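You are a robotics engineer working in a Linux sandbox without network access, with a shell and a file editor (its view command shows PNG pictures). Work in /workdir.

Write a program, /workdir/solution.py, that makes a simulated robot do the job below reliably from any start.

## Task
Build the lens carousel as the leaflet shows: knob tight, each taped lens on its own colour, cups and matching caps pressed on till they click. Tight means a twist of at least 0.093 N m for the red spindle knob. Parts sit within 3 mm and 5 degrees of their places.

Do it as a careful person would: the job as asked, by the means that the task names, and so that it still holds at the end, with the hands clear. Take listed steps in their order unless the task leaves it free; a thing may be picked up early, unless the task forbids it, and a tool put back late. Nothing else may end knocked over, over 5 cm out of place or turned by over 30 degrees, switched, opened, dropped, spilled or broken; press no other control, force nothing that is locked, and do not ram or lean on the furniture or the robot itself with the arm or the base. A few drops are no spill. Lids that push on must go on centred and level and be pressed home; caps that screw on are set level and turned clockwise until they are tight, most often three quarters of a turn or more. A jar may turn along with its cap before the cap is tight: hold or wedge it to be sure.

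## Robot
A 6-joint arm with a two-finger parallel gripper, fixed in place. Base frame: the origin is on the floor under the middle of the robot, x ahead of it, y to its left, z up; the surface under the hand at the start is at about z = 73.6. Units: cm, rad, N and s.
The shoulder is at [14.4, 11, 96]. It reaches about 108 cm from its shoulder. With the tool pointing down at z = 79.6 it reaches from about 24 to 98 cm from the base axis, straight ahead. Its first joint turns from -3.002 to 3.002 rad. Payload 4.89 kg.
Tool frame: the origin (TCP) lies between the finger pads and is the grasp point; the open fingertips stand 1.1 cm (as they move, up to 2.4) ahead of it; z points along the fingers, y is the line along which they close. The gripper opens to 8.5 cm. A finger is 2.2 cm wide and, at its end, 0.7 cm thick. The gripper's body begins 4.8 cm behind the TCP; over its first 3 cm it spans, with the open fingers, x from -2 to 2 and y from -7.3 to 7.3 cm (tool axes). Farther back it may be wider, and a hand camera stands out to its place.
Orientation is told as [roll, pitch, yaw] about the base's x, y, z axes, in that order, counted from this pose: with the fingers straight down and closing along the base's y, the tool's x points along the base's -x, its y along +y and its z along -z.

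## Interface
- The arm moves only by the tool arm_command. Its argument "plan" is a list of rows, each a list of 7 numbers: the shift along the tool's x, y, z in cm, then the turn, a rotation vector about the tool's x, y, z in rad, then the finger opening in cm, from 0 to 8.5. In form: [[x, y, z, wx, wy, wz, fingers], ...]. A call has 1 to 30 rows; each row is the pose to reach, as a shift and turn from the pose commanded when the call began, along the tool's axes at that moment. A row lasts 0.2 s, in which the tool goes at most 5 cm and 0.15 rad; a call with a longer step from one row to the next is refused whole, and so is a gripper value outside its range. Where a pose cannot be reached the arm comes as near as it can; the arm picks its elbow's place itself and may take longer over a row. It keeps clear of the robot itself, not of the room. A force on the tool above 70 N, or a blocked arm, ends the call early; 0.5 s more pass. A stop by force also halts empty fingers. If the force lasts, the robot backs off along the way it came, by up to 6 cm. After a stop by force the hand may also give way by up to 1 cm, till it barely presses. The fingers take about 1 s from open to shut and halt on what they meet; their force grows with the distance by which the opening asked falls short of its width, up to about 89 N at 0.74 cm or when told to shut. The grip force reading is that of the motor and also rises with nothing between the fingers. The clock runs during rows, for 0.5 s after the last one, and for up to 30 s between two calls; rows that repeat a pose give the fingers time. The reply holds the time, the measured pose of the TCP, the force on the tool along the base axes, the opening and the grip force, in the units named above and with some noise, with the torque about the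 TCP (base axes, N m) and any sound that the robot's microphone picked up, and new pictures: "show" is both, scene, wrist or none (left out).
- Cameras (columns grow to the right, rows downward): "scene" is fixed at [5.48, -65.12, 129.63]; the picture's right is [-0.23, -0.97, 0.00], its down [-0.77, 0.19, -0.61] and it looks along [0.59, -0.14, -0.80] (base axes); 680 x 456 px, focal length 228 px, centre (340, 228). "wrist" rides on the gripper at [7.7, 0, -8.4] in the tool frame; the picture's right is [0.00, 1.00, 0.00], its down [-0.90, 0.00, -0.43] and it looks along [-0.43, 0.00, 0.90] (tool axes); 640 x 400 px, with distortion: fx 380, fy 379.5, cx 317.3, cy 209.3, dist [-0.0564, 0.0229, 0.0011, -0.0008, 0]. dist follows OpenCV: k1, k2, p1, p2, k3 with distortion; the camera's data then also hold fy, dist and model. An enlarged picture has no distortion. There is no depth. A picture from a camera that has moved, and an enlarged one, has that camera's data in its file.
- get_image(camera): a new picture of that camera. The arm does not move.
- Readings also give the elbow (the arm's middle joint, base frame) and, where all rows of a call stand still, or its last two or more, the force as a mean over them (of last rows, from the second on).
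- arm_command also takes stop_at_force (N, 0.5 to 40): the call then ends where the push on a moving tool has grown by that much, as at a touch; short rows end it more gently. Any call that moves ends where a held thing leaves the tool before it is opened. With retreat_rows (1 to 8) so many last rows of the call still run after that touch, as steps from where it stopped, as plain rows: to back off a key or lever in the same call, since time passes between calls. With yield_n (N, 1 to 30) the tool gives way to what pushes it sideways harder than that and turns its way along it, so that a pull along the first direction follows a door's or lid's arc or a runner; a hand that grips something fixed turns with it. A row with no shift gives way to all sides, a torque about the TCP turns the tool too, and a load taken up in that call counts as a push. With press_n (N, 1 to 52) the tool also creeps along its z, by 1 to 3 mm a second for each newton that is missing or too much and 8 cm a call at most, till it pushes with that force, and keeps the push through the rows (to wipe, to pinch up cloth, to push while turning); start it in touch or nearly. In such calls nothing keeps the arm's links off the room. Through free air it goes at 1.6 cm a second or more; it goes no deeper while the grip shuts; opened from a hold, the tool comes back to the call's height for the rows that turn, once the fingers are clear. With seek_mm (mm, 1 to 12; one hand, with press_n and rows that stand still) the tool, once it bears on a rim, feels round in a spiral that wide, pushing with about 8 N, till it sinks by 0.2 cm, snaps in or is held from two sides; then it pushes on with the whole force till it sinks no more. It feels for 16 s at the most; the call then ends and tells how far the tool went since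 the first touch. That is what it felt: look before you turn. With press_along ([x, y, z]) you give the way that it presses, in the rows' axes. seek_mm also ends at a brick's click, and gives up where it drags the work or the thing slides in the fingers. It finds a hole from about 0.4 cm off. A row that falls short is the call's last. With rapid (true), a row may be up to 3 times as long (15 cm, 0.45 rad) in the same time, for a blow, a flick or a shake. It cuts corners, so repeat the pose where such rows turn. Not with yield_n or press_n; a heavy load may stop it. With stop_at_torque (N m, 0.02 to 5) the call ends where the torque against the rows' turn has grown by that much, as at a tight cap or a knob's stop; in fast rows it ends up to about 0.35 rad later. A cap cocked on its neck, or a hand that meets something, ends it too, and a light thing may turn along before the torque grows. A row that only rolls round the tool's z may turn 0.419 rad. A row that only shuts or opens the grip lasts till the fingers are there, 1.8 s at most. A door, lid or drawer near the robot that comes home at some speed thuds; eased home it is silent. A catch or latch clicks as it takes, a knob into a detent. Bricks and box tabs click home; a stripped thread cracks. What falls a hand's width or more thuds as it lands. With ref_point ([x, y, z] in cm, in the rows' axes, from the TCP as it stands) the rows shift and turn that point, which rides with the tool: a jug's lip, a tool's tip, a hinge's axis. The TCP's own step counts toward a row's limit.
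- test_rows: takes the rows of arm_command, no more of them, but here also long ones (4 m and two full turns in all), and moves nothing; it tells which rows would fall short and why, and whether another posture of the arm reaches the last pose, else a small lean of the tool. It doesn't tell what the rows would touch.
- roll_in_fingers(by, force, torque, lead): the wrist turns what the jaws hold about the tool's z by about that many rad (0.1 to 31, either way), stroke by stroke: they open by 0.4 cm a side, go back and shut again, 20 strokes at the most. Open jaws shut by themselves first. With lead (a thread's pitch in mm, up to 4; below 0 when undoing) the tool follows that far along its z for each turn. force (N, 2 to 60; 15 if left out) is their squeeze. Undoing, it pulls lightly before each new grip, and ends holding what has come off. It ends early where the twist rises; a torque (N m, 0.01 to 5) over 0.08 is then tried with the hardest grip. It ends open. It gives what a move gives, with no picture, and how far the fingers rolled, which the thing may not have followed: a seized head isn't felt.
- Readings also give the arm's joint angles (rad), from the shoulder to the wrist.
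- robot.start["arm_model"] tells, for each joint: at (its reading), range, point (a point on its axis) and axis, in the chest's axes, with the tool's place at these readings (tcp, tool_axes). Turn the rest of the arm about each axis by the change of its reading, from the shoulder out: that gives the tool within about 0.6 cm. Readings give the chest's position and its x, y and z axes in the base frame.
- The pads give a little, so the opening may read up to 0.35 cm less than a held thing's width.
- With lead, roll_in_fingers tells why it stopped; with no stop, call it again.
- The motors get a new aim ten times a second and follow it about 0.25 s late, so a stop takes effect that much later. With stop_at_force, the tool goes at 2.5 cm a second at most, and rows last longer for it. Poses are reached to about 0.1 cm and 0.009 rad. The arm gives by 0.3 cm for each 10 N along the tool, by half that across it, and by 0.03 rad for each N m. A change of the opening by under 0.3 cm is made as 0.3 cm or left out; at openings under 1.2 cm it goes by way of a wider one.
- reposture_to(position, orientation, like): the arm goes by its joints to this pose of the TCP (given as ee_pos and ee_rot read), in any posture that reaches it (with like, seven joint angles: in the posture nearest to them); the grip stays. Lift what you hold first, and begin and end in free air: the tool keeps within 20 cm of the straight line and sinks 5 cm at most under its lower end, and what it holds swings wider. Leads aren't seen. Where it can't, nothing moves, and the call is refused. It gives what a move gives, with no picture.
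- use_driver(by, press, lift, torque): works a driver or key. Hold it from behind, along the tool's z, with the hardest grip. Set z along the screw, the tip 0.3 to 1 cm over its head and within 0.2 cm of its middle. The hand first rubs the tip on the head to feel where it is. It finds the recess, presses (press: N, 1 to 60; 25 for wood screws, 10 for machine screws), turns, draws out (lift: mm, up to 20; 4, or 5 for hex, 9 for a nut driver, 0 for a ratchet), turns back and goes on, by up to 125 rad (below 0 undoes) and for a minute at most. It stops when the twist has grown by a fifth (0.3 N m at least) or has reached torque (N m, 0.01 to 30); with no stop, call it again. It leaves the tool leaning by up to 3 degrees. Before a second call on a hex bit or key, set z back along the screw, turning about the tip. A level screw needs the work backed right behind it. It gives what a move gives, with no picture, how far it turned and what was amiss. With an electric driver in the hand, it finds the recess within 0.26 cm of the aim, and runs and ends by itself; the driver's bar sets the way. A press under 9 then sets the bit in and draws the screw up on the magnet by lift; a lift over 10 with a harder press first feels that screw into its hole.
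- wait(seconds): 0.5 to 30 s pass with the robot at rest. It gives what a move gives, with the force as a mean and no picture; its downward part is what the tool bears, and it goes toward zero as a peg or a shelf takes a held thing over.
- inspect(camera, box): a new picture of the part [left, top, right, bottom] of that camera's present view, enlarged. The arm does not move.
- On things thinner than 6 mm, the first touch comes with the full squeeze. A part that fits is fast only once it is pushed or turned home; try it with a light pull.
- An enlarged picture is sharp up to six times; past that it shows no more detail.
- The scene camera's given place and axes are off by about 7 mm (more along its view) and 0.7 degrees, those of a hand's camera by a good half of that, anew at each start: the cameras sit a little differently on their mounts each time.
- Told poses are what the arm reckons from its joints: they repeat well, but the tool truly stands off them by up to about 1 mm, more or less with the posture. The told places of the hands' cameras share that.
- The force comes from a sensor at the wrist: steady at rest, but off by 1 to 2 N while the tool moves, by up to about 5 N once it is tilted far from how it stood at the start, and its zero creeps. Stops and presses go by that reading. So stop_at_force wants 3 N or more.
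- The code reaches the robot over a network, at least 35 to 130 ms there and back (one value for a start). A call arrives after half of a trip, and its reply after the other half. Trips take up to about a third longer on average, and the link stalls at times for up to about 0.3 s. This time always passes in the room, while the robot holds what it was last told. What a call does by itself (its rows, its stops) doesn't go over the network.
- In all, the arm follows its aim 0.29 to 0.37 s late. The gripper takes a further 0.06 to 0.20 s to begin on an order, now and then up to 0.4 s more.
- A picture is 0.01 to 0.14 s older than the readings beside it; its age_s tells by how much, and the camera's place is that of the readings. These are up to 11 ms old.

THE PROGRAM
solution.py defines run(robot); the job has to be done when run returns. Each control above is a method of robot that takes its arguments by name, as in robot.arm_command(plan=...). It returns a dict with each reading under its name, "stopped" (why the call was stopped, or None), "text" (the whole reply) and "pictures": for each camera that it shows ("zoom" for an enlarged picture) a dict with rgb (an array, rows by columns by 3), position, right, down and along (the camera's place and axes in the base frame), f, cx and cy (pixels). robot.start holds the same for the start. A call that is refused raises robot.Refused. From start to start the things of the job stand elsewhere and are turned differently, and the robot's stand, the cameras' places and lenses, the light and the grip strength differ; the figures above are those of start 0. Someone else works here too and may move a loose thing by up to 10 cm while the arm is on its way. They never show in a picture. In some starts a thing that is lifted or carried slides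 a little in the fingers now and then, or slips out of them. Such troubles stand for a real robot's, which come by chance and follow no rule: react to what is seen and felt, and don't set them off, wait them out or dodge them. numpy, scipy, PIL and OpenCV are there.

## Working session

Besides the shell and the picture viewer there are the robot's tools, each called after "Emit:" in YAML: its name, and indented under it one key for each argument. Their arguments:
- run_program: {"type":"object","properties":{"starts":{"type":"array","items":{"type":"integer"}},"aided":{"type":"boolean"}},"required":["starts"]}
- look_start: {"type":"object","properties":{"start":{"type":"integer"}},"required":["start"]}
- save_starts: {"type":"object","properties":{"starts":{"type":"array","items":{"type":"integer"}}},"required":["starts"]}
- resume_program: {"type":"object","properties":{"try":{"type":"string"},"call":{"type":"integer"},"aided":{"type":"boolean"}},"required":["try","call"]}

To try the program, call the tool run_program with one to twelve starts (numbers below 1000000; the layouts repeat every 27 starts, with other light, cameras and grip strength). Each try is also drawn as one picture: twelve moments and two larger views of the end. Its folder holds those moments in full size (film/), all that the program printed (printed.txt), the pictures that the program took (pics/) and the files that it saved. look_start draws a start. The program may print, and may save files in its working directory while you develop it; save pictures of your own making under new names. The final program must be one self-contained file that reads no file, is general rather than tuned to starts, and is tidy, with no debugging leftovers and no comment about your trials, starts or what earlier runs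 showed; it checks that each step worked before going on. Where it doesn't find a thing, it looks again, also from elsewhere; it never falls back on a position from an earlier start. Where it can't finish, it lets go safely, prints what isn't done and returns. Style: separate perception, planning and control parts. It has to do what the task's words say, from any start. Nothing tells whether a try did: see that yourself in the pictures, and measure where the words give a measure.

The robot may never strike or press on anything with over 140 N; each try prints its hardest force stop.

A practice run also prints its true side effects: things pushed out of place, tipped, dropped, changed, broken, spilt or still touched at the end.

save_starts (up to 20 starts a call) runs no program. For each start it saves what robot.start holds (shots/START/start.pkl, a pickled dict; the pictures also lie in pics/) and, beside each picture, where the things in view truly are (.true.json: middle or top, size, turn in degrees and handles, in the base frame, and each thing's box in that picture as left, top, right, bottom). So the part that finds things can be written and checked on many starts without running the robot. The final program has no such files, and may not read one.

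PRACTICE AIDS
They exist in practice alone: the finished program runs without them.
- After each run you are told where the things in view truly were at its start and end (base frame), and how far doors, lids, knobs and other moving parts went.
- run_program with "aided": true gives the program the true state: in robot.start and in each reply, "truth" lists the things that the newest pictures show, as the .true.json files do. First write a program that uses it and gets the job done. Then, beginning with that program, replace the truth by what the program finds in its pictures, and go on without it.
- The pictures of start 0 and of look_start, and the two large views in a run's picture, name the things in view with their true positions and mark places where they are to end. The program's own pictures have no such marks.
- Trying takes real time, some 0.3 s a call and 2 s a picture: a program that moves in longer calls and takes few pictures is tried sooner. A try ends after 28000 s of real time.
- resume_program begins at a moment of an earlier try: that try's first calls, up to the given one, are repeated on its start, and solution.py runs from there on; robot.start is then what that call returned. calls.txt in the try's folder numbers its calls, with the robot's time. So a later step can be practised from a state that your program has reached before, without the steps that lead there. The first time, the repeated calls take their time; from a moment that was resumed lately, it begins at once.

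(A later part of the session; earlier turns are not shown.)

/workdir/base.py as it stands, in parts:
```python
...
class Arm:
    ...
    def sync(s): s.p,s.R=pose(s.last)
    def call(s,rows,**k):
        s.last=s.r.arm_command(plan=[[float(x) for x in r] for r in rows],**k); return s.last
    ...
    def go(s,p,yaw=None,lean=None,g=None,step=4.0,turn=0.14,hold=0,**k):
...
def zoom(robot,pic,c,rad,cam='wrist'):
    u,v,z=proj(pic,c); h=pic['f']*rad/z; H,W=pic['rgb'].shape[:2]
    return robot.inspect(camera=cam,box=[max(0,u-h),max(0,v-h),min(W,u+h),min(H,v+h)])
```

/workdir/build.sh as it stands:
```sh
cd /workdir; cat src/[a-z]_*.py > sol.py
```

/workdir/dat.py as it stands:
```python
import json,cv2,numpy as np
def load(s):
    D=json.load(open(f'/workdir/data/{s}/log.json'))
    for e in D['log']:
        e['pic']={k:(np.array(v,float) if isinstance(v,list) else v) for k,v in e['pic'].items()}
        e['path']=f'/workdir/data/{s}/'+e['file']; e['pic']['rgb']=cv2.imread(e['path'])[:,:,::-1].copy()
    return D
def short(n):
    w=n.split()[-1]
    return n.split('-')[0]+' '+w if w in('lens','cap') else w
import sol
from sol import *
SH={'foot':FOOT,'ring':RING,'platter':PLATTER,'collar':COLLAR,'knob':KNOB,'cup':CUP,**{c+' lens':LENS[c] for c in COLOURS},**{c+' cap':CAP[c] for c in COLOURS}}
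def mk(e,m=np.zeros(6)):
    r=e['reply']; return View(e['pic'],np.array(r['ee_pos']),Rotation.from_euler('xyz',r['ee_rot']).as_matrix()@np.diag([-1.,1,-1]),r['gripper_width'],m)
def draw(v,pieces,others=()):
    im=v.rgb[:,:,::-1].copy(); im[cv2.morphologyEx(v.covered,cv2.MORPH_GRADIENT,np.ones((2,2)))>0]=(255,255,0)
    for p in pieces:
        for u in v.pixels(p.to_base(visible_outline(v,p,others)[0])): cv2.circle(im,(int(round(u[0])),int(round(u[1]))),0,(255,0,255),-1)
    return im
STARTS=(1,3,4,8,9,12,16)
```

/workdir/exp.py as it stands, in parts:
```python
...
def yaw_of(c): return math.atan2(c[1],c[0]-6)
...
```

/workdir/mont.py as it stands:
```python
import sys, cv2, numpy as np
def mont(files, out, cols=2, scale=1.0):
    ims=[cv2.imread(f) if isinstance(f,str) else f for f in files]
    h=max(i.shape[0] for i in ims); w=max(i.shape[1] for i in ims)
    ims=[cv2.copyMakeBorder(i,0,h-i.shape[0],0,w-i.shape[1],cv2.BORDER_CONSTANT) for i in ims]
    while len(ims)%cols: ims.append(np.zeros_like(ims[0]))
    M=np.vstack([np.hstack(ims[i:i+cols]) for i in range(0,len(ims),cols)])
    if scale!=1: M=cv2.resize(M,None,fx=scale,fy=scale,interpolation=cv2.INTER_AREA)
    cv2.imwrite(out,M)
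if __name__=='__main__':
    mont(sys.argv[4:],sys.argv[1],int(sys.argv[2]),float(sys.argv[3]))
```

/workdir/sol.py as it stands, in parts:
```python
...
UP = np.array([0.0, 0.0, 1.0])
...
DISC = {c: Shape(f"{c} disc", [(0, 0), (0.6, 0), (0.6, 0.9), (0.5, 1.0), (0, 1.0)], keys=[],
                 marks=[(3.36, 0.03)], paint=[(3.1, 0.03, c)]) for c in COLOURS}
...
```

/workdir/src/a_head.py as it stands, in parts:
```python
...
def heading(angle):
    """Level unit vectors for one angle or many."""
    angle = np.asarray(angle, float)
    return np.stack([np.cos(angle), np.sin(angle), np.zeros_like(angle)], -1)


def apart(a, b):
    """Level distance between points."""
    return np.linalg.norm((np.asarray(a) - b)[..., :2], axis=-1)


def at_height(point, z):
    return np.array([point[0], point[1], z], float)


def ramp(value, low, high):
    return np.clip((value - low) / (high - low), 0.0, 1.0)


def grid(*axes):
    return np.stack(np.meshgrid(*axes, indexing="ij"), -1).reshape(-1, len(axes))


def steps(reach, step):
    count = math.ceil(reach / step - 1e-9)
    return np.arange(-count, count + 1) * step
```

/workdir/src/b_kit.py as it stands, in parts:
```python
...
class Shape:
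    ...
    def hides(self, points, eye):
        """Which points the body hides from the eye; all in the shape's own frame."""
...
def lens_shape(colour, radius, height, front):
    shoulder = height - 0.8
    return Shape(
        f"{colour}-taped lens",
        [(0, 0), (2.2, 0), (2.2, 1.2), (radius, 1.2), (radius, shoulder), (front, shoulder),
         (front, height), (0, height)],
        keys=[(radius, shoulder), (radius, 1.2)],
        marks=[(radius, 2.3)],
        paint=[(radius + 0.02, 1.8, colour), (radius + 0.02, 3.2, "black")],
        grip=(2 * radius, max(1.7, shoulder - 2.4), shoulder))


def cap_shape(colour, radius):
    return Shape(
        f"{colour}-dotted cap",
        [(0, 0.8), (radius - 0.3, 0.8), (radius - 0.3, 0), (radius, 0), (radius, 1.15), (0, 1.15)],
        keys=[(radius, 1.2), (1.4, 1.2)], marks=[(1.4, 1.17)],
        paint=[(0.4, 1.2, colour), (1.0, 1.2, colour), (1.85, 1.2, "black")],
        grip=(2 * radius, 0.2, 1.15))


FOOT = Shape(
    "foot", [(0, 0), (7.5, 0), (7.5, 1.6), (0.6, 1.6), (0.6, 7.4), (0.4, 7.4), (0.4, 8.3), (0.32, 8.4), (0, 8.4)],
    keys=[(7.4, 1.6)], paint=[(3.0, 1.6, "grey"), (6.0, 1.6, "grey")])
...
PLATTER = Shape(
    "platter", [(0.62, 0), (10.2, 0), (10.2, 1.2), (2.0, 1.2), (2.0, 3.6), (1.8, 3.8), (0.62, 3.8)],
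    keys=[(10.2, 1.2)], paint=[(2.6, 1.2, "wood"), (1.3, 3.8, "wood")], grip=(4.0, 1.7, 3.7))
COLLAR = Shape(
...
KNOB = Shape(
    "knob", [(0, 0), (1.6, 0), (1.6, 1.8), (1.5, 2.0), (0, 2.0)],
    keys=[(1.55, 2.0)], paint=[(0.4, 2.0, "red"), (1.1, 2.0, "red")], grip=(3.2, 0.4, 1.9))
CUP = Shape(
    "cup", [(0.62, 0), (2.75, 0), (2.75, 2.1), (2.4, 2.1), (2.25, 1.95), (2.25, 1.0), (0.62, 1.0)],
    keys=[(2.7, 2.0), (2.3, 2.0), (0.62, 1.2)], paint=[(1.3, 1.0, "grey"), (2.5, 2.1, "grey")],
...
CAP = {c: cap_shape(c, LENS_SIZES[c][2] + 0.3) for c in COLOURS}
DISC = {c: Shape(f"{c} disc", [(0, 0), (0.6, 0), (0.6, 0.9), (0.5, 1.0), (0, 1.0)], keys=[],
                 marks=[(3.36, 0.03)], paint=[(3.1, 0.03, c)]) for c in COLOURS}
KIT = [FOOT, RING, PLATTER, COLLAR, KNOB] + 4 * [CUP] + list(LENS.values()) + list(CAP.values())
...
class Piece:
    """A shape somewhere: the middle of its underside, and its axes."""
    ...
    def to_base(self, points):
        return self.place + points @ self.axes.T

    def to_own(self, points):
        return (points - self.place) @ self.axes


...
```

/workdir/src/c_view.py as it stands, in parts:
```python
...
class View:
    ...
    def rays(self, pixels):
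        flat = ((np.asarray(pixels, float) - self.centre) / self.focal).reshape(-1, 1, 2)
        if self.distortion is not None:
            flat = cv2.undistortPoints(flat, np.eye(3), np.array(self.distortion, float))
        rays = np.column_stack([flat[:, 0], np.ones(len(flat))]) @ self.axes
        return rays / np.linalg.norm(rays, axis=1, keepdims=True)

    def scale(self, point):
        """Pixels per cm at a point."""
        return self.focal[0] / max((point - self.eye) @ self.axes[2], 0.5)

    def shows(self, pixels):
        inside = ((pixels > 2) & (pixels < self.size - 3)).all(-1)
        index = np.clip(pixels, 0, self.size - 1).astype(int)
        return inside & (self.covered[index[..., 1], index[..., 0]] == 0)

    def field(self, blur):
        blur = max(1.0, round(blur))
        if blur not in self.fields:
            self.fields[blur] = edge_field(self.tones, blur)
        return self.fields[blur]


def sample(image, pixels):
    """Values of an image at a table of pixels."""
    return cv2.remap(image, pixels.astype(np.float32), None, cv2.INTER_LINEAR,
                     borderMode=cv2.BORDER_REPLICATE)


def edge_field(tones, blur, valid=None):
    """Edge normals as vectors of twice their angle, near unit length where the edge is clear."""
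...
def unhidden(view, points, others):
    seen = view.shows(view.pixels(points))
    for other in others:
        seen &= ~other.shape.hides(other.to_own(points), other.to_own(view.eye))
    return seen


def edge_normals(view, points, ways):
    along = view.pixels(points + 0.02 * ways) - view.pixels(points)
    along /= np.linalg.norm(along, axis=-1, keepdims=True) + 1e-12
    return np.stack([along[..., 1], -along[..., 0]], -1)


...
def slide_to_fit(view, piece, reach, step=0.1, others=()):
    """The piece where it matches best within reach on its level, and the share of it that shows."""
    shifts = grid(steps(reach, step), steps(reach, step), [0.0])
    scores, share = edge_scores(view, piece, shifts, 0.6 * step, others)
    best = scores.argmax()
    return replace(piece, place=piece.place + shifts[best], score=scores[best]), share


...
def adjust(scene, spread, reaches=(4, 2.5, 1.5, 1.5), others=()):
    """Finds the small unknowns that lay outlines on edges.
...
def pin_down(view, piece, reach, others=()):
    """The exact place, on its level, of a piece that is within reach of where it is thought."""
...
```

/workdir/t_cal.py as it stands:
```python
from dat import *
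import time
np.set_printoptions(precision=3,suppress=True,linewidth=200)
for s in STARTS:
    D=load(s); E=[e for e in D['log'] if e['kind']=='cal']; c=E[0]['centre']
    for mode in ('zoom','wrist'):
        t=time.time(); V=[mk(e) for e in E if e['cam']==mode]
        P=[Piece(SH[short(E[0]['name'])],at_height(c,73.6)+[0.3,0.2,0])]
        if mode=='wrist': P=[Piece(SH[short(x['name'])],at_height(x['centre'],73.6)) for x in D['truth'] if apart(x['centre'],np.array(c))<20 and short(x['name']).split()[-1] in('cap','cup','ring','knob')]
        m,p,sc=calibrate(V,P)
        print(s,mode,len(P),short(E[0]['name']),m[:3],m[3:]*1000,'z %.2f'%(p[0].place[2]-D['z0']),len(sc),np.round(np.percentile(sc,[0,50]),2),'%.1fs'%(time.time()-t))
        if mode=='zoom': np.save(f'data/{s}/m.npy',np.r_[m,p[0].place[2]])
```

View /workdir/tmp/a.png

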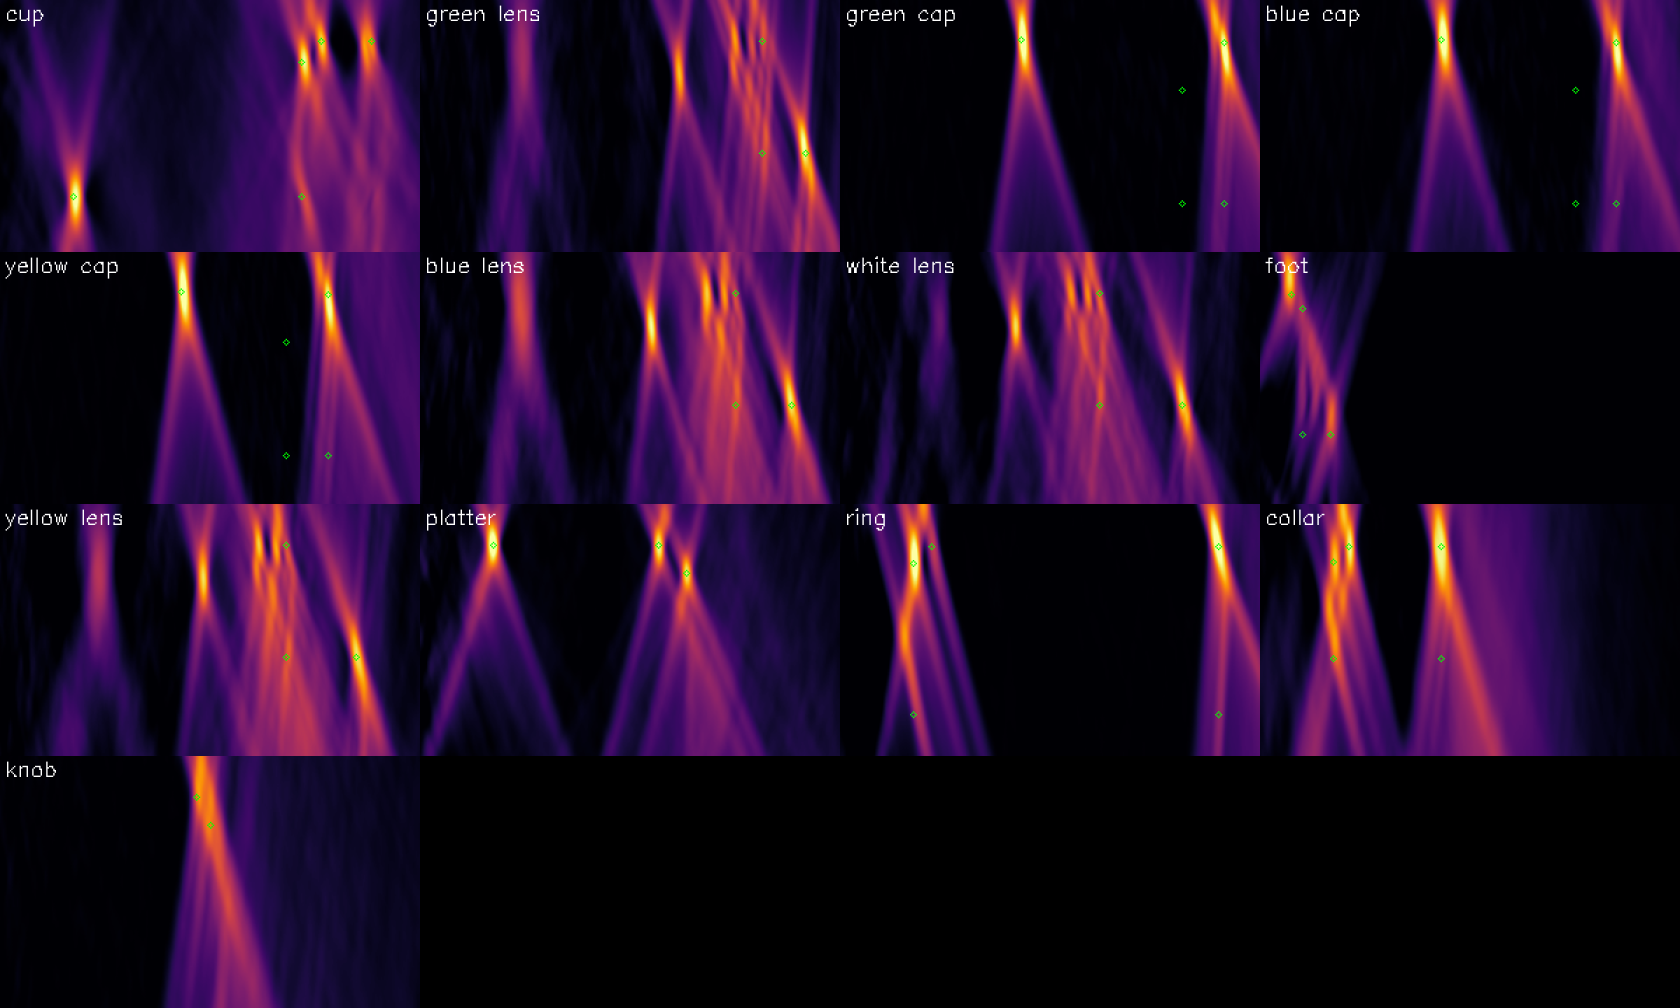

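```bash
cd /workdir; python3 - <<'E'
s=open('src/b_kit.py').read()
s=s.replace("shoulder = height - 0.8","shoulder = height - 0.75")
s=s.replace("""         (front, height), (0, height)],""","""         (front, height - 0.07), (front - 0.08, height), (front - 0.2, height),
         (front - 0.2, height - 0.23), (0, height - 0.23)],""")
s=s.replace("marks=[(radius, 2.3)],","marks=[(radius, 2.3), (front - 0.6, height - 0.23)],")
s=s.replace("(radius, 0), (radius, 1.15), (0, 1.15)],","(radius, 0), (radius, 1.1), (0, 1.15)],").replace("(1.4, 1.17)","(1.4, 1.18)")
s=s.replace("[(0.62, 0), (2.75, 0), (2.75, 2.1), (2.4, 2.1), (2.25, 1.95), (2.25, 1.0), (0.62, 1.0)]","[(0.63, 0), (2.7, 0), (2.7, 2.1), (2.4, 2.1), (2.27, 1.97), (2.27, 1.0), (0.63, 1.0)]")
s=s.replace("(1.6, 1.8), (1.5, 2.0)","(1.6, 1.9), (1.52, 2.0)")
open('src/b_kit.py','w').write(s)
E
cat > src/d_detect.py <<'E'
HUES = {"red": (2, 22), "wood": (22, 20), "brass": (45, 26), "yellow": (52, 24),
        "green": (135, 55), "blue": (218, 42)}


def surroundings(view, piece):
    """Brightness of what lies round a piece."""
    around = piece.to_base((piece.shape.radius + 1.2) * heading(np.arange(0, 6.28, 0.2)))
    pixels = view.pixels(around)
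    values = sample(view.rgb, pixels[None])[0].max(1)[view.shows(pixels)]
    return np.percentile(values, 60) / 255 + 0.01 if len(values) else 0.5


def likeness(rgb, colour, backdrop):
    """From 0 to 1, how much each sample looks like the named colour."""
    hue, saturation, value = cv2.cvtColor(rgb[None].astype(np.float32) / 255, cv2.COLOR_RGB2HSV)[0].T
    vivid = saturation * value / (value + 0.12)
    if colour in HUES:
        middle, width = HUES[colour]
        return ramp(abs((hue - middle + 180) % 360 - 180), width, 0.6 * width) * ramp(vivid, 0.1, 0.24)
    low, high = {"white": (0.7, 1.05), "grey": (1.6, 1.15), "black": (1.5, 0.6)}[colour]
    return ramp(vivid, 0.34, 0.2) * ramp(value / backdrop, low, high)


def paint_samples(view, piece, radius, z, others=()):
    points = radius * heading(np.arange(0, 6.28, 0.17)) + z * UP
    points = piece.to_base(points[~piece.shape.hides(points, piece.to_own(view.eye))])
    points = points[unhidden(view, points, others)]
    return sample(view.rgb, view.pixels(points)[None])[0] if len(points) > 3 else None


def paint_score(view, piece, others=()):
    """From 0 to 1, how well the colours in the picture suit the piece."""
    backdrop = surroundings(view, piece)
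    scores = []
    for radius, z, colour in piece.shape.paint:
        rgb = paint_samples(view, piece, radius, z, others)
        if rgb is None:
            scores.append(0.6)
        elif radius > piece.shape.radius and z > 1 and colour != "black":
            tape = np.sort(likeness(rgb, colour, 0.45 * backdrop))[len(rgb) // 2:]
            scores.append(0.4 + 0.6 * tape.mean())
        else:
            scores.append(likeness(rgb, colour, backdrop).mean())
    return (min(scores) + np.mean(scores)) / 2


def examine(view, piece, reach, others=()):
    """The piece's best place nearby, scored by edges and colours, and the share of it that shows."""
    found, share = slide_to_fit(view, piece, reach, 0.1, others)
    if share > 0:
        found.score *= 0.25 + 0.75 * paint_score(view, found, others)
    return found, share


def spot(view, shapes, level, cell=0.14):
    """Likely places of upright shapes on a level, from circles in the picture laid flat."""
    corners = view.rays(grid([0, view.size[0]], [0, view.size[1]]))
    ground = view.eye + corners * (view.eye[2] - level) / np.maximum(-corners[:, 2:], 0.55)
    low, high = np.minimum(ground.min(0), view.eye), np.maximum(ground.max(0), view.eye)
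    xs, ys = np.arange(low[0], high[0], cell), np.arange(low[1], high[1], cell)
    plane = np.stack(np.meshgrid(xs, ys, [level]), -1)[:, :, 0]
    fields, found = {}, []

    def circles(radius, z):
        if z not in fields:
            pixels = view.pixels(plane + z * UP)
            valid = view.shows(pixels)
            fields[z] = edge_field(sample(view.tones, pixels), 0.8, valid) * valid[..., None]
        x, y = np.meshgrid(*2 * [steps(radius + 2 * cell, cell)])
        band = np.exp(-((np.hypot(x, y) - radius) / (0.7 * cell)) ** 2)
        band = band / band.sum() * np.exp(2j * np.arctan2(y, x))
        return sum(cv2.filter2D(fields[z][..., k], -1, part, borderType=cv2.BORDER_CONSTANT)
                   for k, part in enumerate((band.real, band.imag)))

    for shape in shapes:
        votes = np.mean([circles(*key) for key in shape.keys], axis=0)
        rows, cols = np.nonzero((votes == cv2.dilate(votes, np.ones((13, 13)))) & (votes > 0.13))
        for best in np.argsort(-votes[rows, cols])[:8]:
            piece, share = examine(view, Piece(shape, plane[rows[best], cols[best]]), 0.4)
            if share > 0.5 and piece.score > 0.18:
                found.append(piece)
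    return found


def weigh(views, piece):
    """A piece's score and place over all the views that show it."""
    near = [view for view in views if view.shows(view.pixels(piece.middle))]
    sightings = [(found, share ** 2) for found, share in (examine(view, piece, 0.2) for view in near)]
    total = sum(weight for _, weight in sightings)
    if total < 0.25:
        return replace(piece, score=0.0)
    return replace(piece, place=sum(found.place * weight for found, weight in sightings) / total,
                   score=sum(found.score * weight for found, weight in sightings) / (total + 0.15))


def overlap(piece, other):
    return apart(piece.place, other.place) < 0.9 * (piece.shape.radius + other.shape.radius)


def choose(candidates, wanted, least=0.24):
    """The best candidates that do not overlap, no more of a shape than are wanted."""
    def merit(piece):
        return (piece.score - least / 2) * sum(radius for radius, _ in piece.shape.keys) ** 0.4

    wanted, chosen = list(wanted), []
    for piece in sorted(candidates, key=merit, reverse=True):
        if piece.score > least and piece.shape in wanted and not any(overlap(piece, p) for p in chosen):
            chosen.append(piece)
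            wanted.remove(piece.shape)
    return chosen


def distinct(candidates):
    kept = []
    for piece in sorted(candidates, key=lambda p: -p.score):
        if not any(p.shape is piece.shape and apart(p.place, piece.place) < 0.4 for p in kept):
            kept.append(piece)
    return kept


E
cat > t_det.py <<'E'
from dat import *
import time,sys
for s in STARTS:
    D=load(s); m=np.load(f'data/{s}/m.npy'); t=time.time()
    V=[mk(e,m[:6]) for e in D['log'] if e['kind']=='survey']
    C=[p for v in V for p in spot(v,list(dict.fromkeys(KIT)),m[6])]; t1=time.time()
    C=[weigh(V,p) for p in distinct(C)]; ch=choose(C,KIT)
    print('start',s,len(V),'views',len(C),'cands',len(ch),'chosen %.1f %.1f s'%(t1-t,time.time()-t1))
    out=[]
    for x in D['truth']+[dict(name='white-dotted cap',centre=p.place) for p in ch if p.shape is CAP['white']]:
        sh=SH[short(x['name'])]; c=np.array(x['centre'])
        good=[p.score for p in C if p.shape is sh and apart(p.place,c)<0.35]; bad=max([(p.score,short(p.shape.name)) for p in C if p.shape is not sh and apart(p.place,c)<sh.radius],default=(0,''))
        ok=any(p.shape is sh and apart(p.place,c)<0.35 for p in ch)
        out.append('%s%s %.2f/%.2f%s'%('' if ok else 'MISSED ',short(x['name']),max(good,default=0),bad[0],bad[1] if bad[0]>0.7*max(good,default=0) else ''))
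    print('  ',', '.join(out))
    print('   false:',[(short(p.shape.name),round(float(p.score),2),np.round(p.place[:2]).tolist()) for p in sorted(C,key=lambda p:-p.score) if not any(apart(p.place,q.place)<q.shape.radius+1 for q in ch)][:3])
E
sh build.sh; python3 t_cal.py | grep zoom; python3 t_det.py
```

```text
1 zoom 1 cup [0.306 0.052 0.022] [ 1.464  2.406 -1.029] z 0.03 8 [0.6  0.67] 0.4s
3 zoom 1 cup [-0.155 -0.068  0.014] [ 1.97   3.082 -1.82 ] z -0.06 8 [0.48 0.66] 0.4s
4 zoom 1 cup [ 0.577 -0.415  0.058] [3.299 6.19  1.232] z 0.02 8 [0.59 0.65] 0.4s
8 zoom 1 cup [0.139 0.225 0.315] [ 3.494 -1.805  0.256] z 0.05 8 [0.43 0.66] 0.4s
9 zoom 1 cup [ 0.129 -0.008  0.497] [-5.53  -0.444 -3.21 ] z -0.05 8 [0.66 0.69] 0.4s
12 zoom 1 cup [ 0.314 -0.211 -0.54 ] [ 2.165 -3.885  0.304] z -0.01 8 [0.61 0.68] 0.4s
16 zoom 1 cup [ 0.219 -0.072 -1.151] [4.11  6.055 2.112] z 0.00 8 [0.57 0.62] 0.4s
start 1 16 views 419 cands 17 chosen 13.2 3.3 s
   foot 0.48/0.00, ring 0.61/0.28, platter 0.60/0.32, collar 0.65/0.20, blue lens 0.54/0.32, green lens 0.51/0.31, yellow lens 0.53/0.27, white lens 0.55/0.24, knob 0.62/0.18, cup 0.61/0.20, blue cap 0.77/0.24, cup 0.62/0.18, green cap 0.79/0.23, cup 0.62/0.21, yellow cap 0.76/0.34, cup 0.61/0.19, white cap 0.75/0.29
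   false: [('collar', 0.31, [78.0, -77.0]), ('collar', 0.3, [95.0, -60.0]), ('knob', 0.29, [105.0, 21.0])]
start 3 18 views 444 cands 17 chosen 14.4 3.4 s
   foot 0.54/0.00, ring 0.65/0.29, platter 0.58/0.28, collar 0.60/0.16, blue lens 0.49/0.31, green lens 0.49/0.44white lens, yellow lens 0.47/0.26, white lens 0.48/0.25, knob 0.63/0.16, cup 0.56/0.27, blue cap 0.76/0.24, cup 0.56/0.27, green cap 0.78/0.25, cup 0.58/0.25, yellow cap 0.75/0.35, cup 0.59/0.25, white cap 0.74/0.24
   false: [('ring', 0.37, [106.0, 14.0]), ('white cap', 0.31, [98.0, 19.0]), ('knob', 0.3, [90.0, 7.0])]
start 4 16 views 371 cands 17 chosen 12.4 2.8 s
   foot 0.58/0.00, ring 0.71/0.18, platter 0.64/0.33, collar 0.53/0.24, blue lens 0.49/0.32, green lens 0.50/0.38white lens, yellow lens 0.48/0.28, white lens 0.48/0.26, knob 0.70/0.14, cup 0.59/0.26, blue cap 0.76/0.25, cup 0.61/0.18, green cap 0.74/0.24, cup 0.62/0.19, yellow cap 0.74/0.36, cup 0.61/0.19, white cap 0.75/0.24
   false: [('ring', 0.35, [118.0, 0.0]), ('white cap', 0.3, [110.0, 6.0]), ('knob', 0.27, [100.0, 0.0])]
start 8 15 views 346 cands 17 chosen 11.4 2.6 s
   foot 0.51/0.00, ring 0.67/0.30, platter 0.51/0.31, collar 0.59/0.21, blue lens 0.51/0.30, green lens 0.52/0.32, yellow lens 0.54/0.25, white lens 0.51/0.24, knob 0.70/0.16, cup 0.60/0.18, blue cap 0.77/0.22, cup 0.60/0.21, green cap 0.76/0.24, cup 0.58/0.19, yellow cap 0.76/0.27, cup 0.59/0.19, white cap 0.74/0.32
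   false: [('knob', 0.31, [100.0, -20.0]), ('cup', 0.26, [15.0, -96.0]), ('knob', 0.25, [97.0, -24.0])]
start 9 14 views 315 cands 17 chosen 10.6 2.4 s
   foot 0.48/0.00, ring 0.61/0.25, platter 0.52/0.36, collar 0.62/0.24, blue lens 0.46/0.24, green lens 0.50/0.28, yellow lens 0.51/0.26, white lens 0.47/0.23, knob 0.73/0.14, cup 0.57/0.20, blue cap 0.79/0.23, cup 0.61/0.17, green cap 0.77/0.23, cup 0.59/0.18, yellow cap 0.76/0.32, cup 0.59/0.17, white cap 0.70/0.29
   false: [('knob', 0.28, [108.0, 21.0]), ('collar', 0.28, [79.0, -82.0]), ('knob', 0.27, [109.0, 25.0])]
start 12 14 views 345 cands 17 chosen 11.1 2.7 s
   foot 0.41/0.00, ring 0.67/0.28, platter 0.56/0.35, collar 0.55/0.23, blue lens 0.45/0.32white lens, green lens 0.45/0.34white lens, yellow lens 0.37/0.26cup, white lens 0.44/0.23, knob 0.67/0.00, cup 0.53/0.19, blue cap 0.69/0.26, cup 0.55/0.20, green cap 0.65/0.23, cup 0.55/0.22, yellow cap 0.65/0.35, cup 0.49/0.18, white cap 0.69/0.35
   false: [('knob', 0.29, [18.0, -94.0]), ('knob', 0.28, [104.0, -13.0]), ('knob', 0.27, [106.0, -9.0])]
start 16 13 views 272 cands 17 chosen 11.3 2.2 s
   foot 0.53/0.00, ring 0.73/0.11, platter 0.59/0.35, collar 0.63/0.22, blue lens 0.49/0.29, green lens 0.48/0.33, yellow lens 0.37/0.23, white lens 0.43/0.26, knob 0.73/0.14, cup 0.58/0.23, blue cap 0.75/0.23, cup 0.55/0.20, green cap 0.72/0.22, cup 0.55/0.19, yellow cap 0.63/0.30, cup 0.55/0.25, white cap 0.67/0.23
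   false: [('knob', 0.25, [98.0, -3.0]), ('knob', 0.24, [94.0, -5.0]), ('knob', 0.23, [95.0, 1.0])]
```

```bash
cd /workdir; cat > t_prof2.py <<'E'
from dat import *
from mont import mont
import collections
acc=collections.defaultdict(list)
for s in STARTS:
    D=load(s); m=np.load(f'data/{s}/m.npy')
    for x in D['truth']:
        n=short(x['name'])
        if n not in('foot','platter','green lens','white lens','blue cap','knob'): continue
        p0=Piece(SH[n],at_height(x['centre'],m[6])); V=[mk(e,m[:6]) for e in D['log'] if e['kind']!='survey' or n in('foot','platter')]
        V=[v for v in V if v.shows(v.pixels(p0.top)) and v.shows(v.pixels(p0.place))]
        if not V: continue
        sc=lambda u:[(v,replace(p0,place=p0.place+[*u,0])) for v in V]
        p=sc(adjust(sc,np.array([.2,.2])))[0][1]
        acc[n]+=[(v,p) for v in V if v.scale(p.top)>14]
        if n=='platter':
            for k in range(4):
                q=Piece(DISC['blue'],p.place+1.2*UP+6.6*heading(np.radians(x['yaw']+45+90*k)))
                for v in V:
                    if v.scale(p.top)>14 and v.shows(v.pixels(q.top)): acc['peg'].append((v,pin_down(v,q,0.2)))
ims=[]
for n,r0,z1,st in [('foot',6.3,2,.01),('foot',0.1,8.8,.01),('platter',9,1.8,.01),('peg',0.1,1.5,.01),('peg',2.2,1,.01),('green lens',1.8,7,.035),('white lens',1.6,7.6,.038),('blue cap',1.2,1.6,.01)]:
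    L=sorted(acc[n],key=lambda a:-a[0].scale(a[1].top))[:30]
    rs=r0+np.arange(0,1.8,0.01); zs=z1-np.arange(200)*st; A=np.zeros((len(zs),len(rs))); a=np.arange(48)*2*np.pi/48
    for v,p in L:
        f=v.field(1); nx,ny=edge_normals(v,p.place+z1*UP+rs[90]*heading(a),heading(a+np.pi/2)).T
        for i,z in enumerate(zs):
            px=v.pixels(p.place+z*UP+rs[:,None,None]*heading(a)); q=sample(f,px)*v.shows(px)[...,None]; A[i]+=(q[...,0]*(nx*nx-ny*ny)+q[...,1]*2*nx*ny).mean(1)/len(L)
    pk=(A==cv2.dilate(A,np.ones((21,7))))&(A>0.6*A.max()); print(n,[(round(float(rs[j]),2),round(float(zs[i]),2),round(float(A[i,j]),2)) for j,i in zip(*np.nonzero(pk.T))])
    im=cv2.applyColorMap((np.clip(A/A.max(),0,1)*255).astype(np.uint8),cv2.COLORMAP_INFERNO)
    for r,z in p.shape.circles: cv2.circle(im,(int((r-r0)*100),int((z1-z)/st)),2,(0,255,0),1)
    cv2.putText(im,n,(3,14),0,0.5,(255,255,255)); ims.append(im)
mont(ims,'tmp/a.png',4,1.6)
E
python3 t_prof2.py
```

```text
foot [(7.29, 1.6, 0.5), (7.49, 1.42, 0.5), (7.94, 0.31, 0.36)]
foot [(0.3, 8.39, 0.63)]
platter [(9.99, 1.32, 0.31), (10.21, 1.02, 0.31)]
peg [(0.52, 0.85, 0.65), (0.6, 0.7, 0.65), (0.63, 0.11, 0.58)]
peg [(3.35, 0.02, 0.67)]
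green lens [(1.95, 6.33, 0.6), (2.35, 6.62, 0.51), (2.46, 6.58, 0.47), (2.55, 6.51, 0.47), (2.84, 5.84, 0.64)]
white lens [(1.76, 7.26, 0.53), (1.82, 7.03, 0.51), (1.95, 7.26, 0.47), (1.96, 6.54, 0.43), (2.54, 6.54, 0.68), (2.56, 2.62, 0.42)]
blue cap [(1.41, 1.15, 0.85), (2.65, 1.05, 0.71)]
```

View /workdir/tmp/a.png

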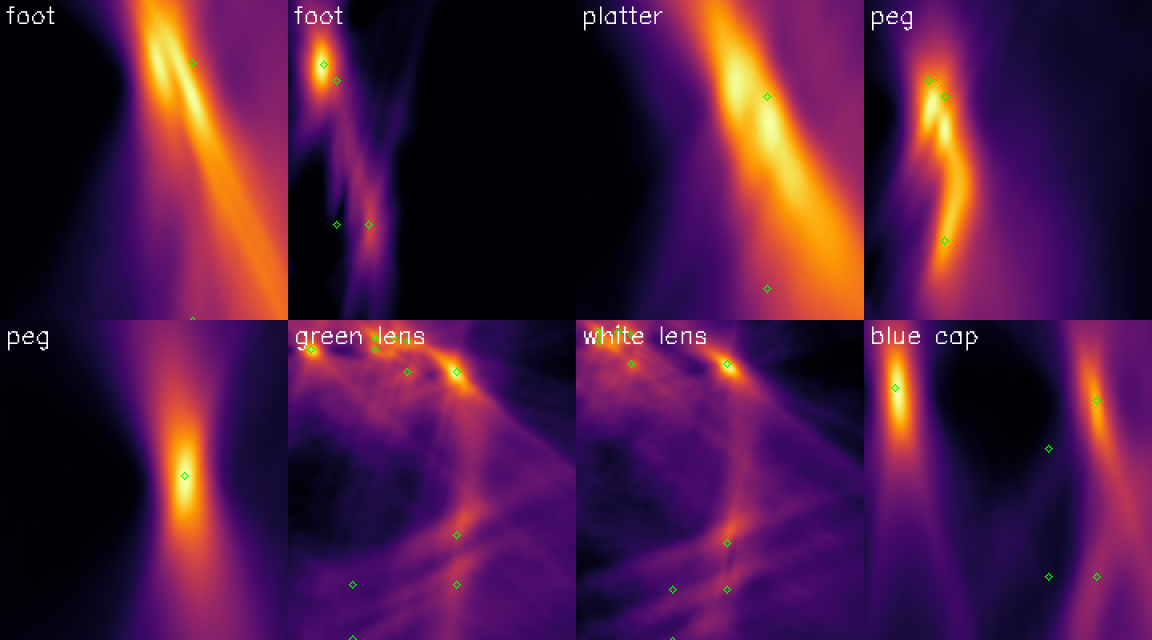

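```bash
cd /workdir; python3 - <<'E'
s=open('src/b_kit.py').read()
s=s.replace('''"foot", [(0, 0), (7.5, 0), (7.5, 1.6), (0.6, 1.6), (0.6, 7.4), (0.4, 7.4), (0.4, 8.3), (0.32, 8.4), (0, 8.4)],''','''"foot", [(0, 0), (7.5, 0), (7.5, 1.4), (7.3, 1.6), (0.6, 1.6), (0.6, 7.35), (0.4, 7.4),
             (0.4, 8.3), (0.31, 8.4), (0, 8.4)],''')
s=s.replace('''"platter", [(0.62, 0), (10.2, 0), (10.2, 1.2), (2.0, 1.2), (2.0, 3.6), (1.8, 3.8), (0.62, 3.8)],''','''"platter", [(0.62, 0), (10.2, 0), (10.2, 1.0), (10.0, 1.2), (2.0, 1.2), (2.0, 3.6), (1.8, 3.8),
                (0.62, 3.8)],''').replace("keys=[(10.2, 1.2)]","keys=[(10.15, 1.2)]")
s=s.replace("(0.6, 0.9), (0.5, 1.0), (0, 1.0)]","(0.6, 0.72), (0.52, 0.82), (0, 0.82)]").replace("(3.36, 0.03)","(3.35, 0.02)")
s=s.replace("marks=[(radius, 2.3),","marks=[(radius, 2.6), (radius, 1.6),").replace("(radius + 0.02, 1.8, colour)","(radius + 0.02, 2.1, colour)").replace("(radius + 0.02, 3.2,","(radius + 0.02, 3.4,")
open('src/b_kit.py','w').write(s)
E
cat > src/e_room.py <<'E'
def raised_points(views, table, pieces):
    """Points of things that stand up from the table and are no parts, from pairs of views."""
    sift = cv2.SIFT_create(contrastThreshold=0.02)
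    marks = []
    for view in views:
        grey = cv2.normalize(view.tones.mean(2), None, 0, 255, cv2.NORM_MINMAX, cv2.CV_8U)
        keys, codes = sift.detectAndCompute(grey, 1 - view.covered)
        if len(keys) > 2:
            marks.append((view.eye, view.rays([key.pt for key in keys]), codes))
    cloud = [np.zeros((0, 3))]
    for (eye, rays, codes), (eye2, rays2, codes2) in itertools.combinations(marks, 2):
        if not 6 < apart(eye, eye2) < 24:
            continue
        pairs = [(best.queryIdx, best.trainIdx) for best, second in cv2.BFMatcher().knnMatch(codes, codes2, k=2)
                 if best.distance < 0.8 * second.distance]
        if pairs:
            a, b = rays[[i for i, _ in pairs]], rays2[[j for _, j in pairs]]
            across = np.cross(a, b)
            spread = (across ** 2).sum(1) + 1e-9
            reach = (np.cross(eye2 - eye, b) * across).sum(1) / spread
            meet = (abs(across @ (eye2 - eye)) / np.sqrt(spread) < 0.15) & (reach > 8) & (spread > 0.01)
            cloud.append((eye + reach[:, None] * a)[meet])
    cloud = np.unique(np.round(np.vstack(cloud), 1), axis=0)
    cloud = cloud[(cloud[:, 2] > table + 1.2) & (cloud[:, 2] < table + 28)]
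    for piece in pieces:
        cloud = cloud[apart(cloud, piece.place) > piece.shape.radius + 1.5]
    return cloud[(np.linalg.norm(cloud[:, None] - cloud, axis=2) < 2.5).sum(1) >= 4]


def leaning_boards(cloud, table):
    """Points that fill in the printed boards, such as the leaflet, that the cloud shows in patches."""
    random, boards = np.random.default_rng(0), [np.zeros((0, 3))]
    while len(cloud) > 20:
        a, b, c = cloud[random.integers(len(cloud), size=(3, 1500))]
        normals = np.cross(b - a, c - a)
        sizes = np.linalg.norm(normals, axis=1) + 1e-9
        normals /= sizes[:, None]
        offsets = cloud - a[:, None]
        on = (abs((offsets * normals[:, None]).sum(2)) < 0.25) & (apart(offsets, 0) < 28)
        on &= ((sizes > 12) & (abs(normals[:, 2]) < 0.85) & (abs(normals[:, 2]) > 0.15))[:, None]
        on = on[on.sum(1).argmax()]
        if on.sum() < 20:
            break
        patch, cloud = cloud[on], cloud[~on]
        middle = patch.mean(0)
        normal = np.linalg.svd(patch - middle, full_matrices=False)[2][2]
        along = np.cross(normal, UP) / math.hypot(*normal[:2])
        rise = np.cross(normal, along)
        sides = (patch - middle) @ along
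        if np.ptp(sides) > 8:
            cells = grid(np.arange(sides.min() - 7, sides.max() + 7.5, 1.5), np.arange(0, 27, 1.2))
            boards.append(middle + cells[:, :1] * along + (table + cells[:, 1:] - middle[2]) * rise / rise[2])
    return np.vstack(boards)


E
cat > t_room.py <<'E'
from dat import *
from mont import mont
import time,sys
ims=[]
for s in STARTS:
    D=load(s); m=np.load(f'data/{s}/m.npy'); t=time.time()
    V=[mk(e,m[:6]) for e in D['log'] if e['kind']=='survey']
    P=[Piece(SH[short(x['name'])],at_height(x['centre'],m[6])) for x in D['truth']]
    cl=raised_points(V,m[6],P); B=leaning_boards(cl,m[6]); print(s,len(cl),len(B),'%.1f'%(time.time()-t), 'slope',apart(B[1],B[0])/1.2 if len(B) else 0)
    pl=np.stack(np.meshgrid(np.arange(-10,125,.3),np.arange(20,-125,-.3),[m[6]]),-1)[:,:,0]; im=np.zeros(pl.shape,np.uint8); best=np.full(pl.shape[:2],1e9)
    for v in V:
        px=v.pixels(pl); d=apart(pl,v.eye); ok=v.shows(px)&(d<best); im[ok]=sample(v.rgb,px)[ok][:,::-1]; best[ok]=d[ok]
    for Q,col in((B,(255,255,0)),(cl,(0,0,255))):
        for q in Q: cv2.circle(im,(int((q[0]+10)/.3),int((20-q[1])/.3)),0 if Q is B else 1,col,-1)
    ims.append(im)
ims.append(draw(V[7],P)[:, 100:550])
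mont(ims,'tmp/a.png',4,1)
E
sh build.sh; python3 t_room.py
```

```text
1 2 0 0.5 slope 0
3 33 529 0.6 slope 0.690361879800327
4 62 667 0.5 slope 0.5583777354380443
8 7 0 0.5 slope 0
9 0 0 0.4 slope 0
12 11 0 0.5 slope 0
16 20 0 0.5 slope 0
```

View /workdir/tmp/a.png

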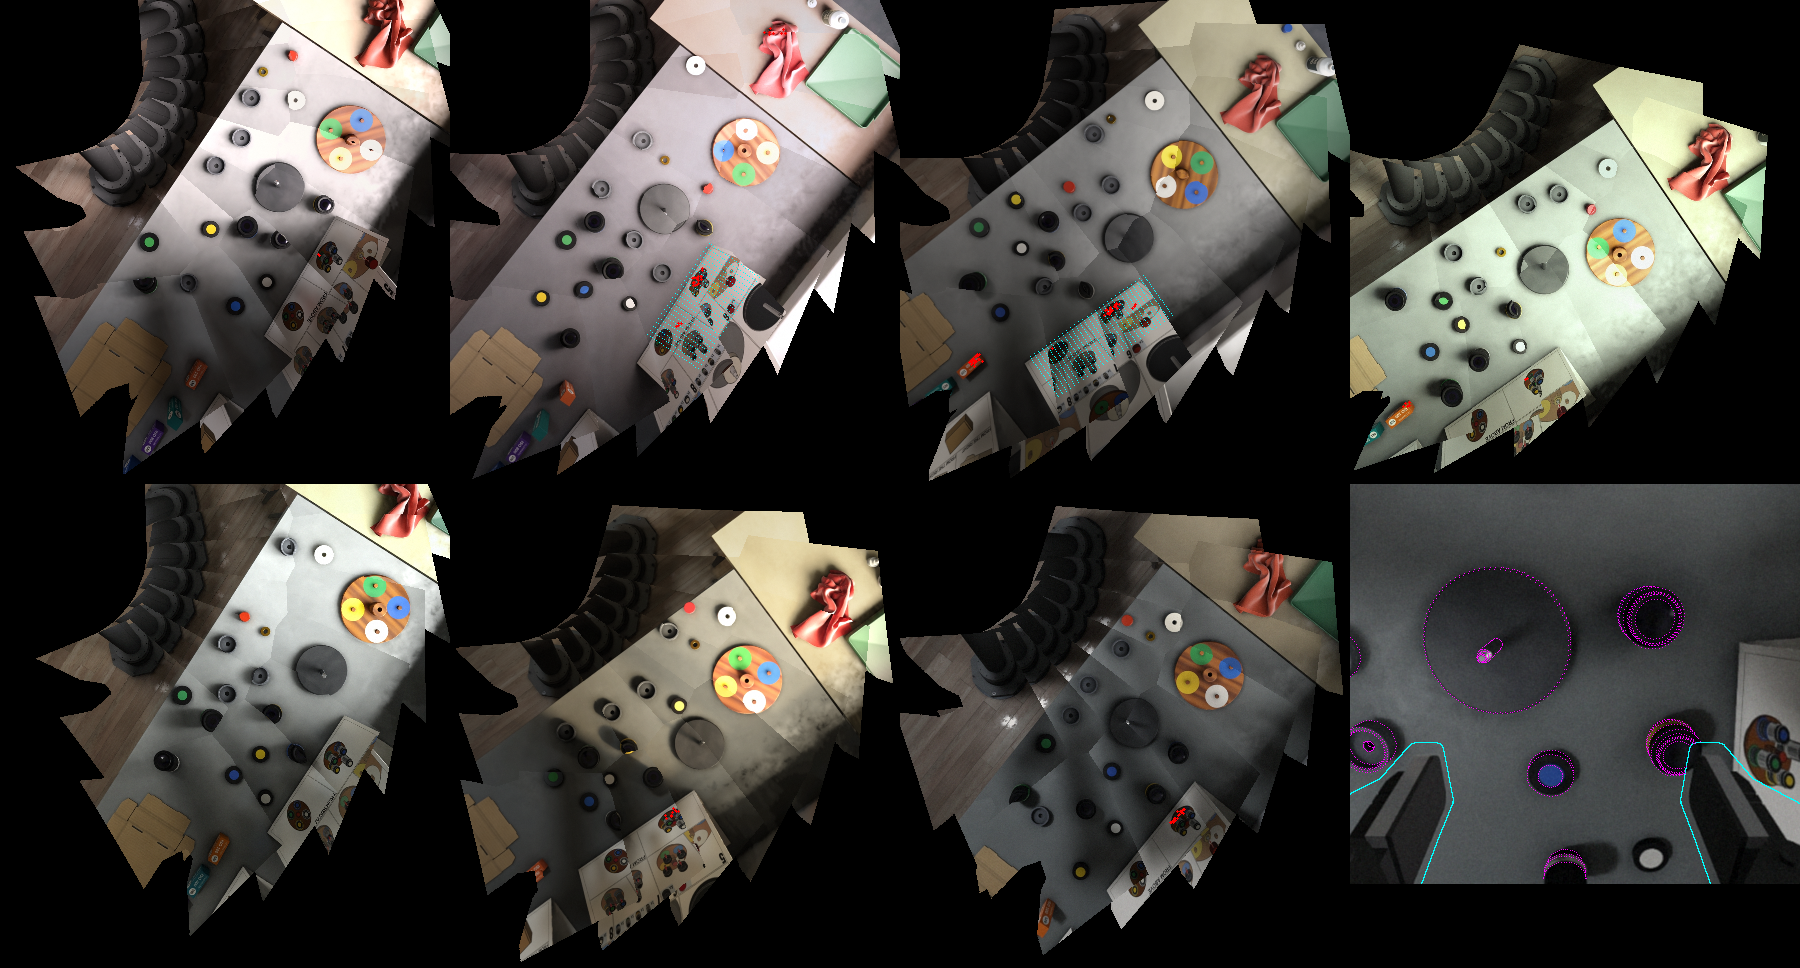

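```bash
cd /workdir; cat > solution.py <<'E'
import sys,os,json,cv2
sys.path.insert(0,'/workdir')
from exp import *
def run(robot):
    a=Arm(robot); log=[]
    def note(r,**k):
        for cam,pic in r['pictures'].items():
            n='o%03d'%len(log); cv2.imwrite(n+'.png',pic['rgb'][:,:,::-1])
            log.append(dict(k,file=n+'.png',cam=cam,pic={x:(y.tolist() if hasattr(y,'tolist') else y) for x,y in pic.items() if x!='rgb'},reply={x:a.last[x] for x in ('clock','ee_pos','ee_rot','gripper_width')}))
    azs=[yaw_of(t['centre']) for t in robot.start['truth']]
    for i,az in enumerate(np.arange(max(azs),min(azs),-0.17)):
        note(a.go([6+66*math.cos(az),66*math.sin(az),103],az,0.6,hold=2,show='wrist'),kind='out')
    az=max(azs)-0.2; p=np.array([6+72*math.cos(az),72*math.sin(az),90.]); u=np.array([math.cos(az),math.sin(az),0]); v=np.array([-u[1],u[0],0])
    for y in (1.5,0):
        a.go(p,az+y,0,hold=2,g=5.5); zoom(robot,robot.start['pictures']['scene'],p+[0,0,7],13,'scene')
    rng=np.random.default_rng(0)
    for name in ('plain','away.3','away.6','shake'):
        out=[]
        for k in range(8):
            t=p+[*rng.uniform(-1,1,2),0]; a.go(t,hold=1); e=[]
            for i in range(5):
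                d=t-a.p; e.append(np.hypot(*d[:2]))
                if i==4: break
                w=(u+v+[0,0,1])
                P={'plain':[d,d],'away.3':[d+.3*w,d,d],'away.6':[d+.6*w,d+.6*w,d,d],'shake':[d+.2*w,d-.13*w,d+.08*w,d-.04*w,d,d]}[name]
                a.call([[*(a.R.T@x),0,0,0,5.5] for x in P]); a.sync()
            out.append(e)
        out=np.array(out); print(name,'mean',np.round(out.mean(0),3),'best so far max',np.round(np.minimum.accumulate(out,1).max(0),3))
    json.dump(dict(log=log),open('log.json','w'))
E
```

```text
(no output)
```

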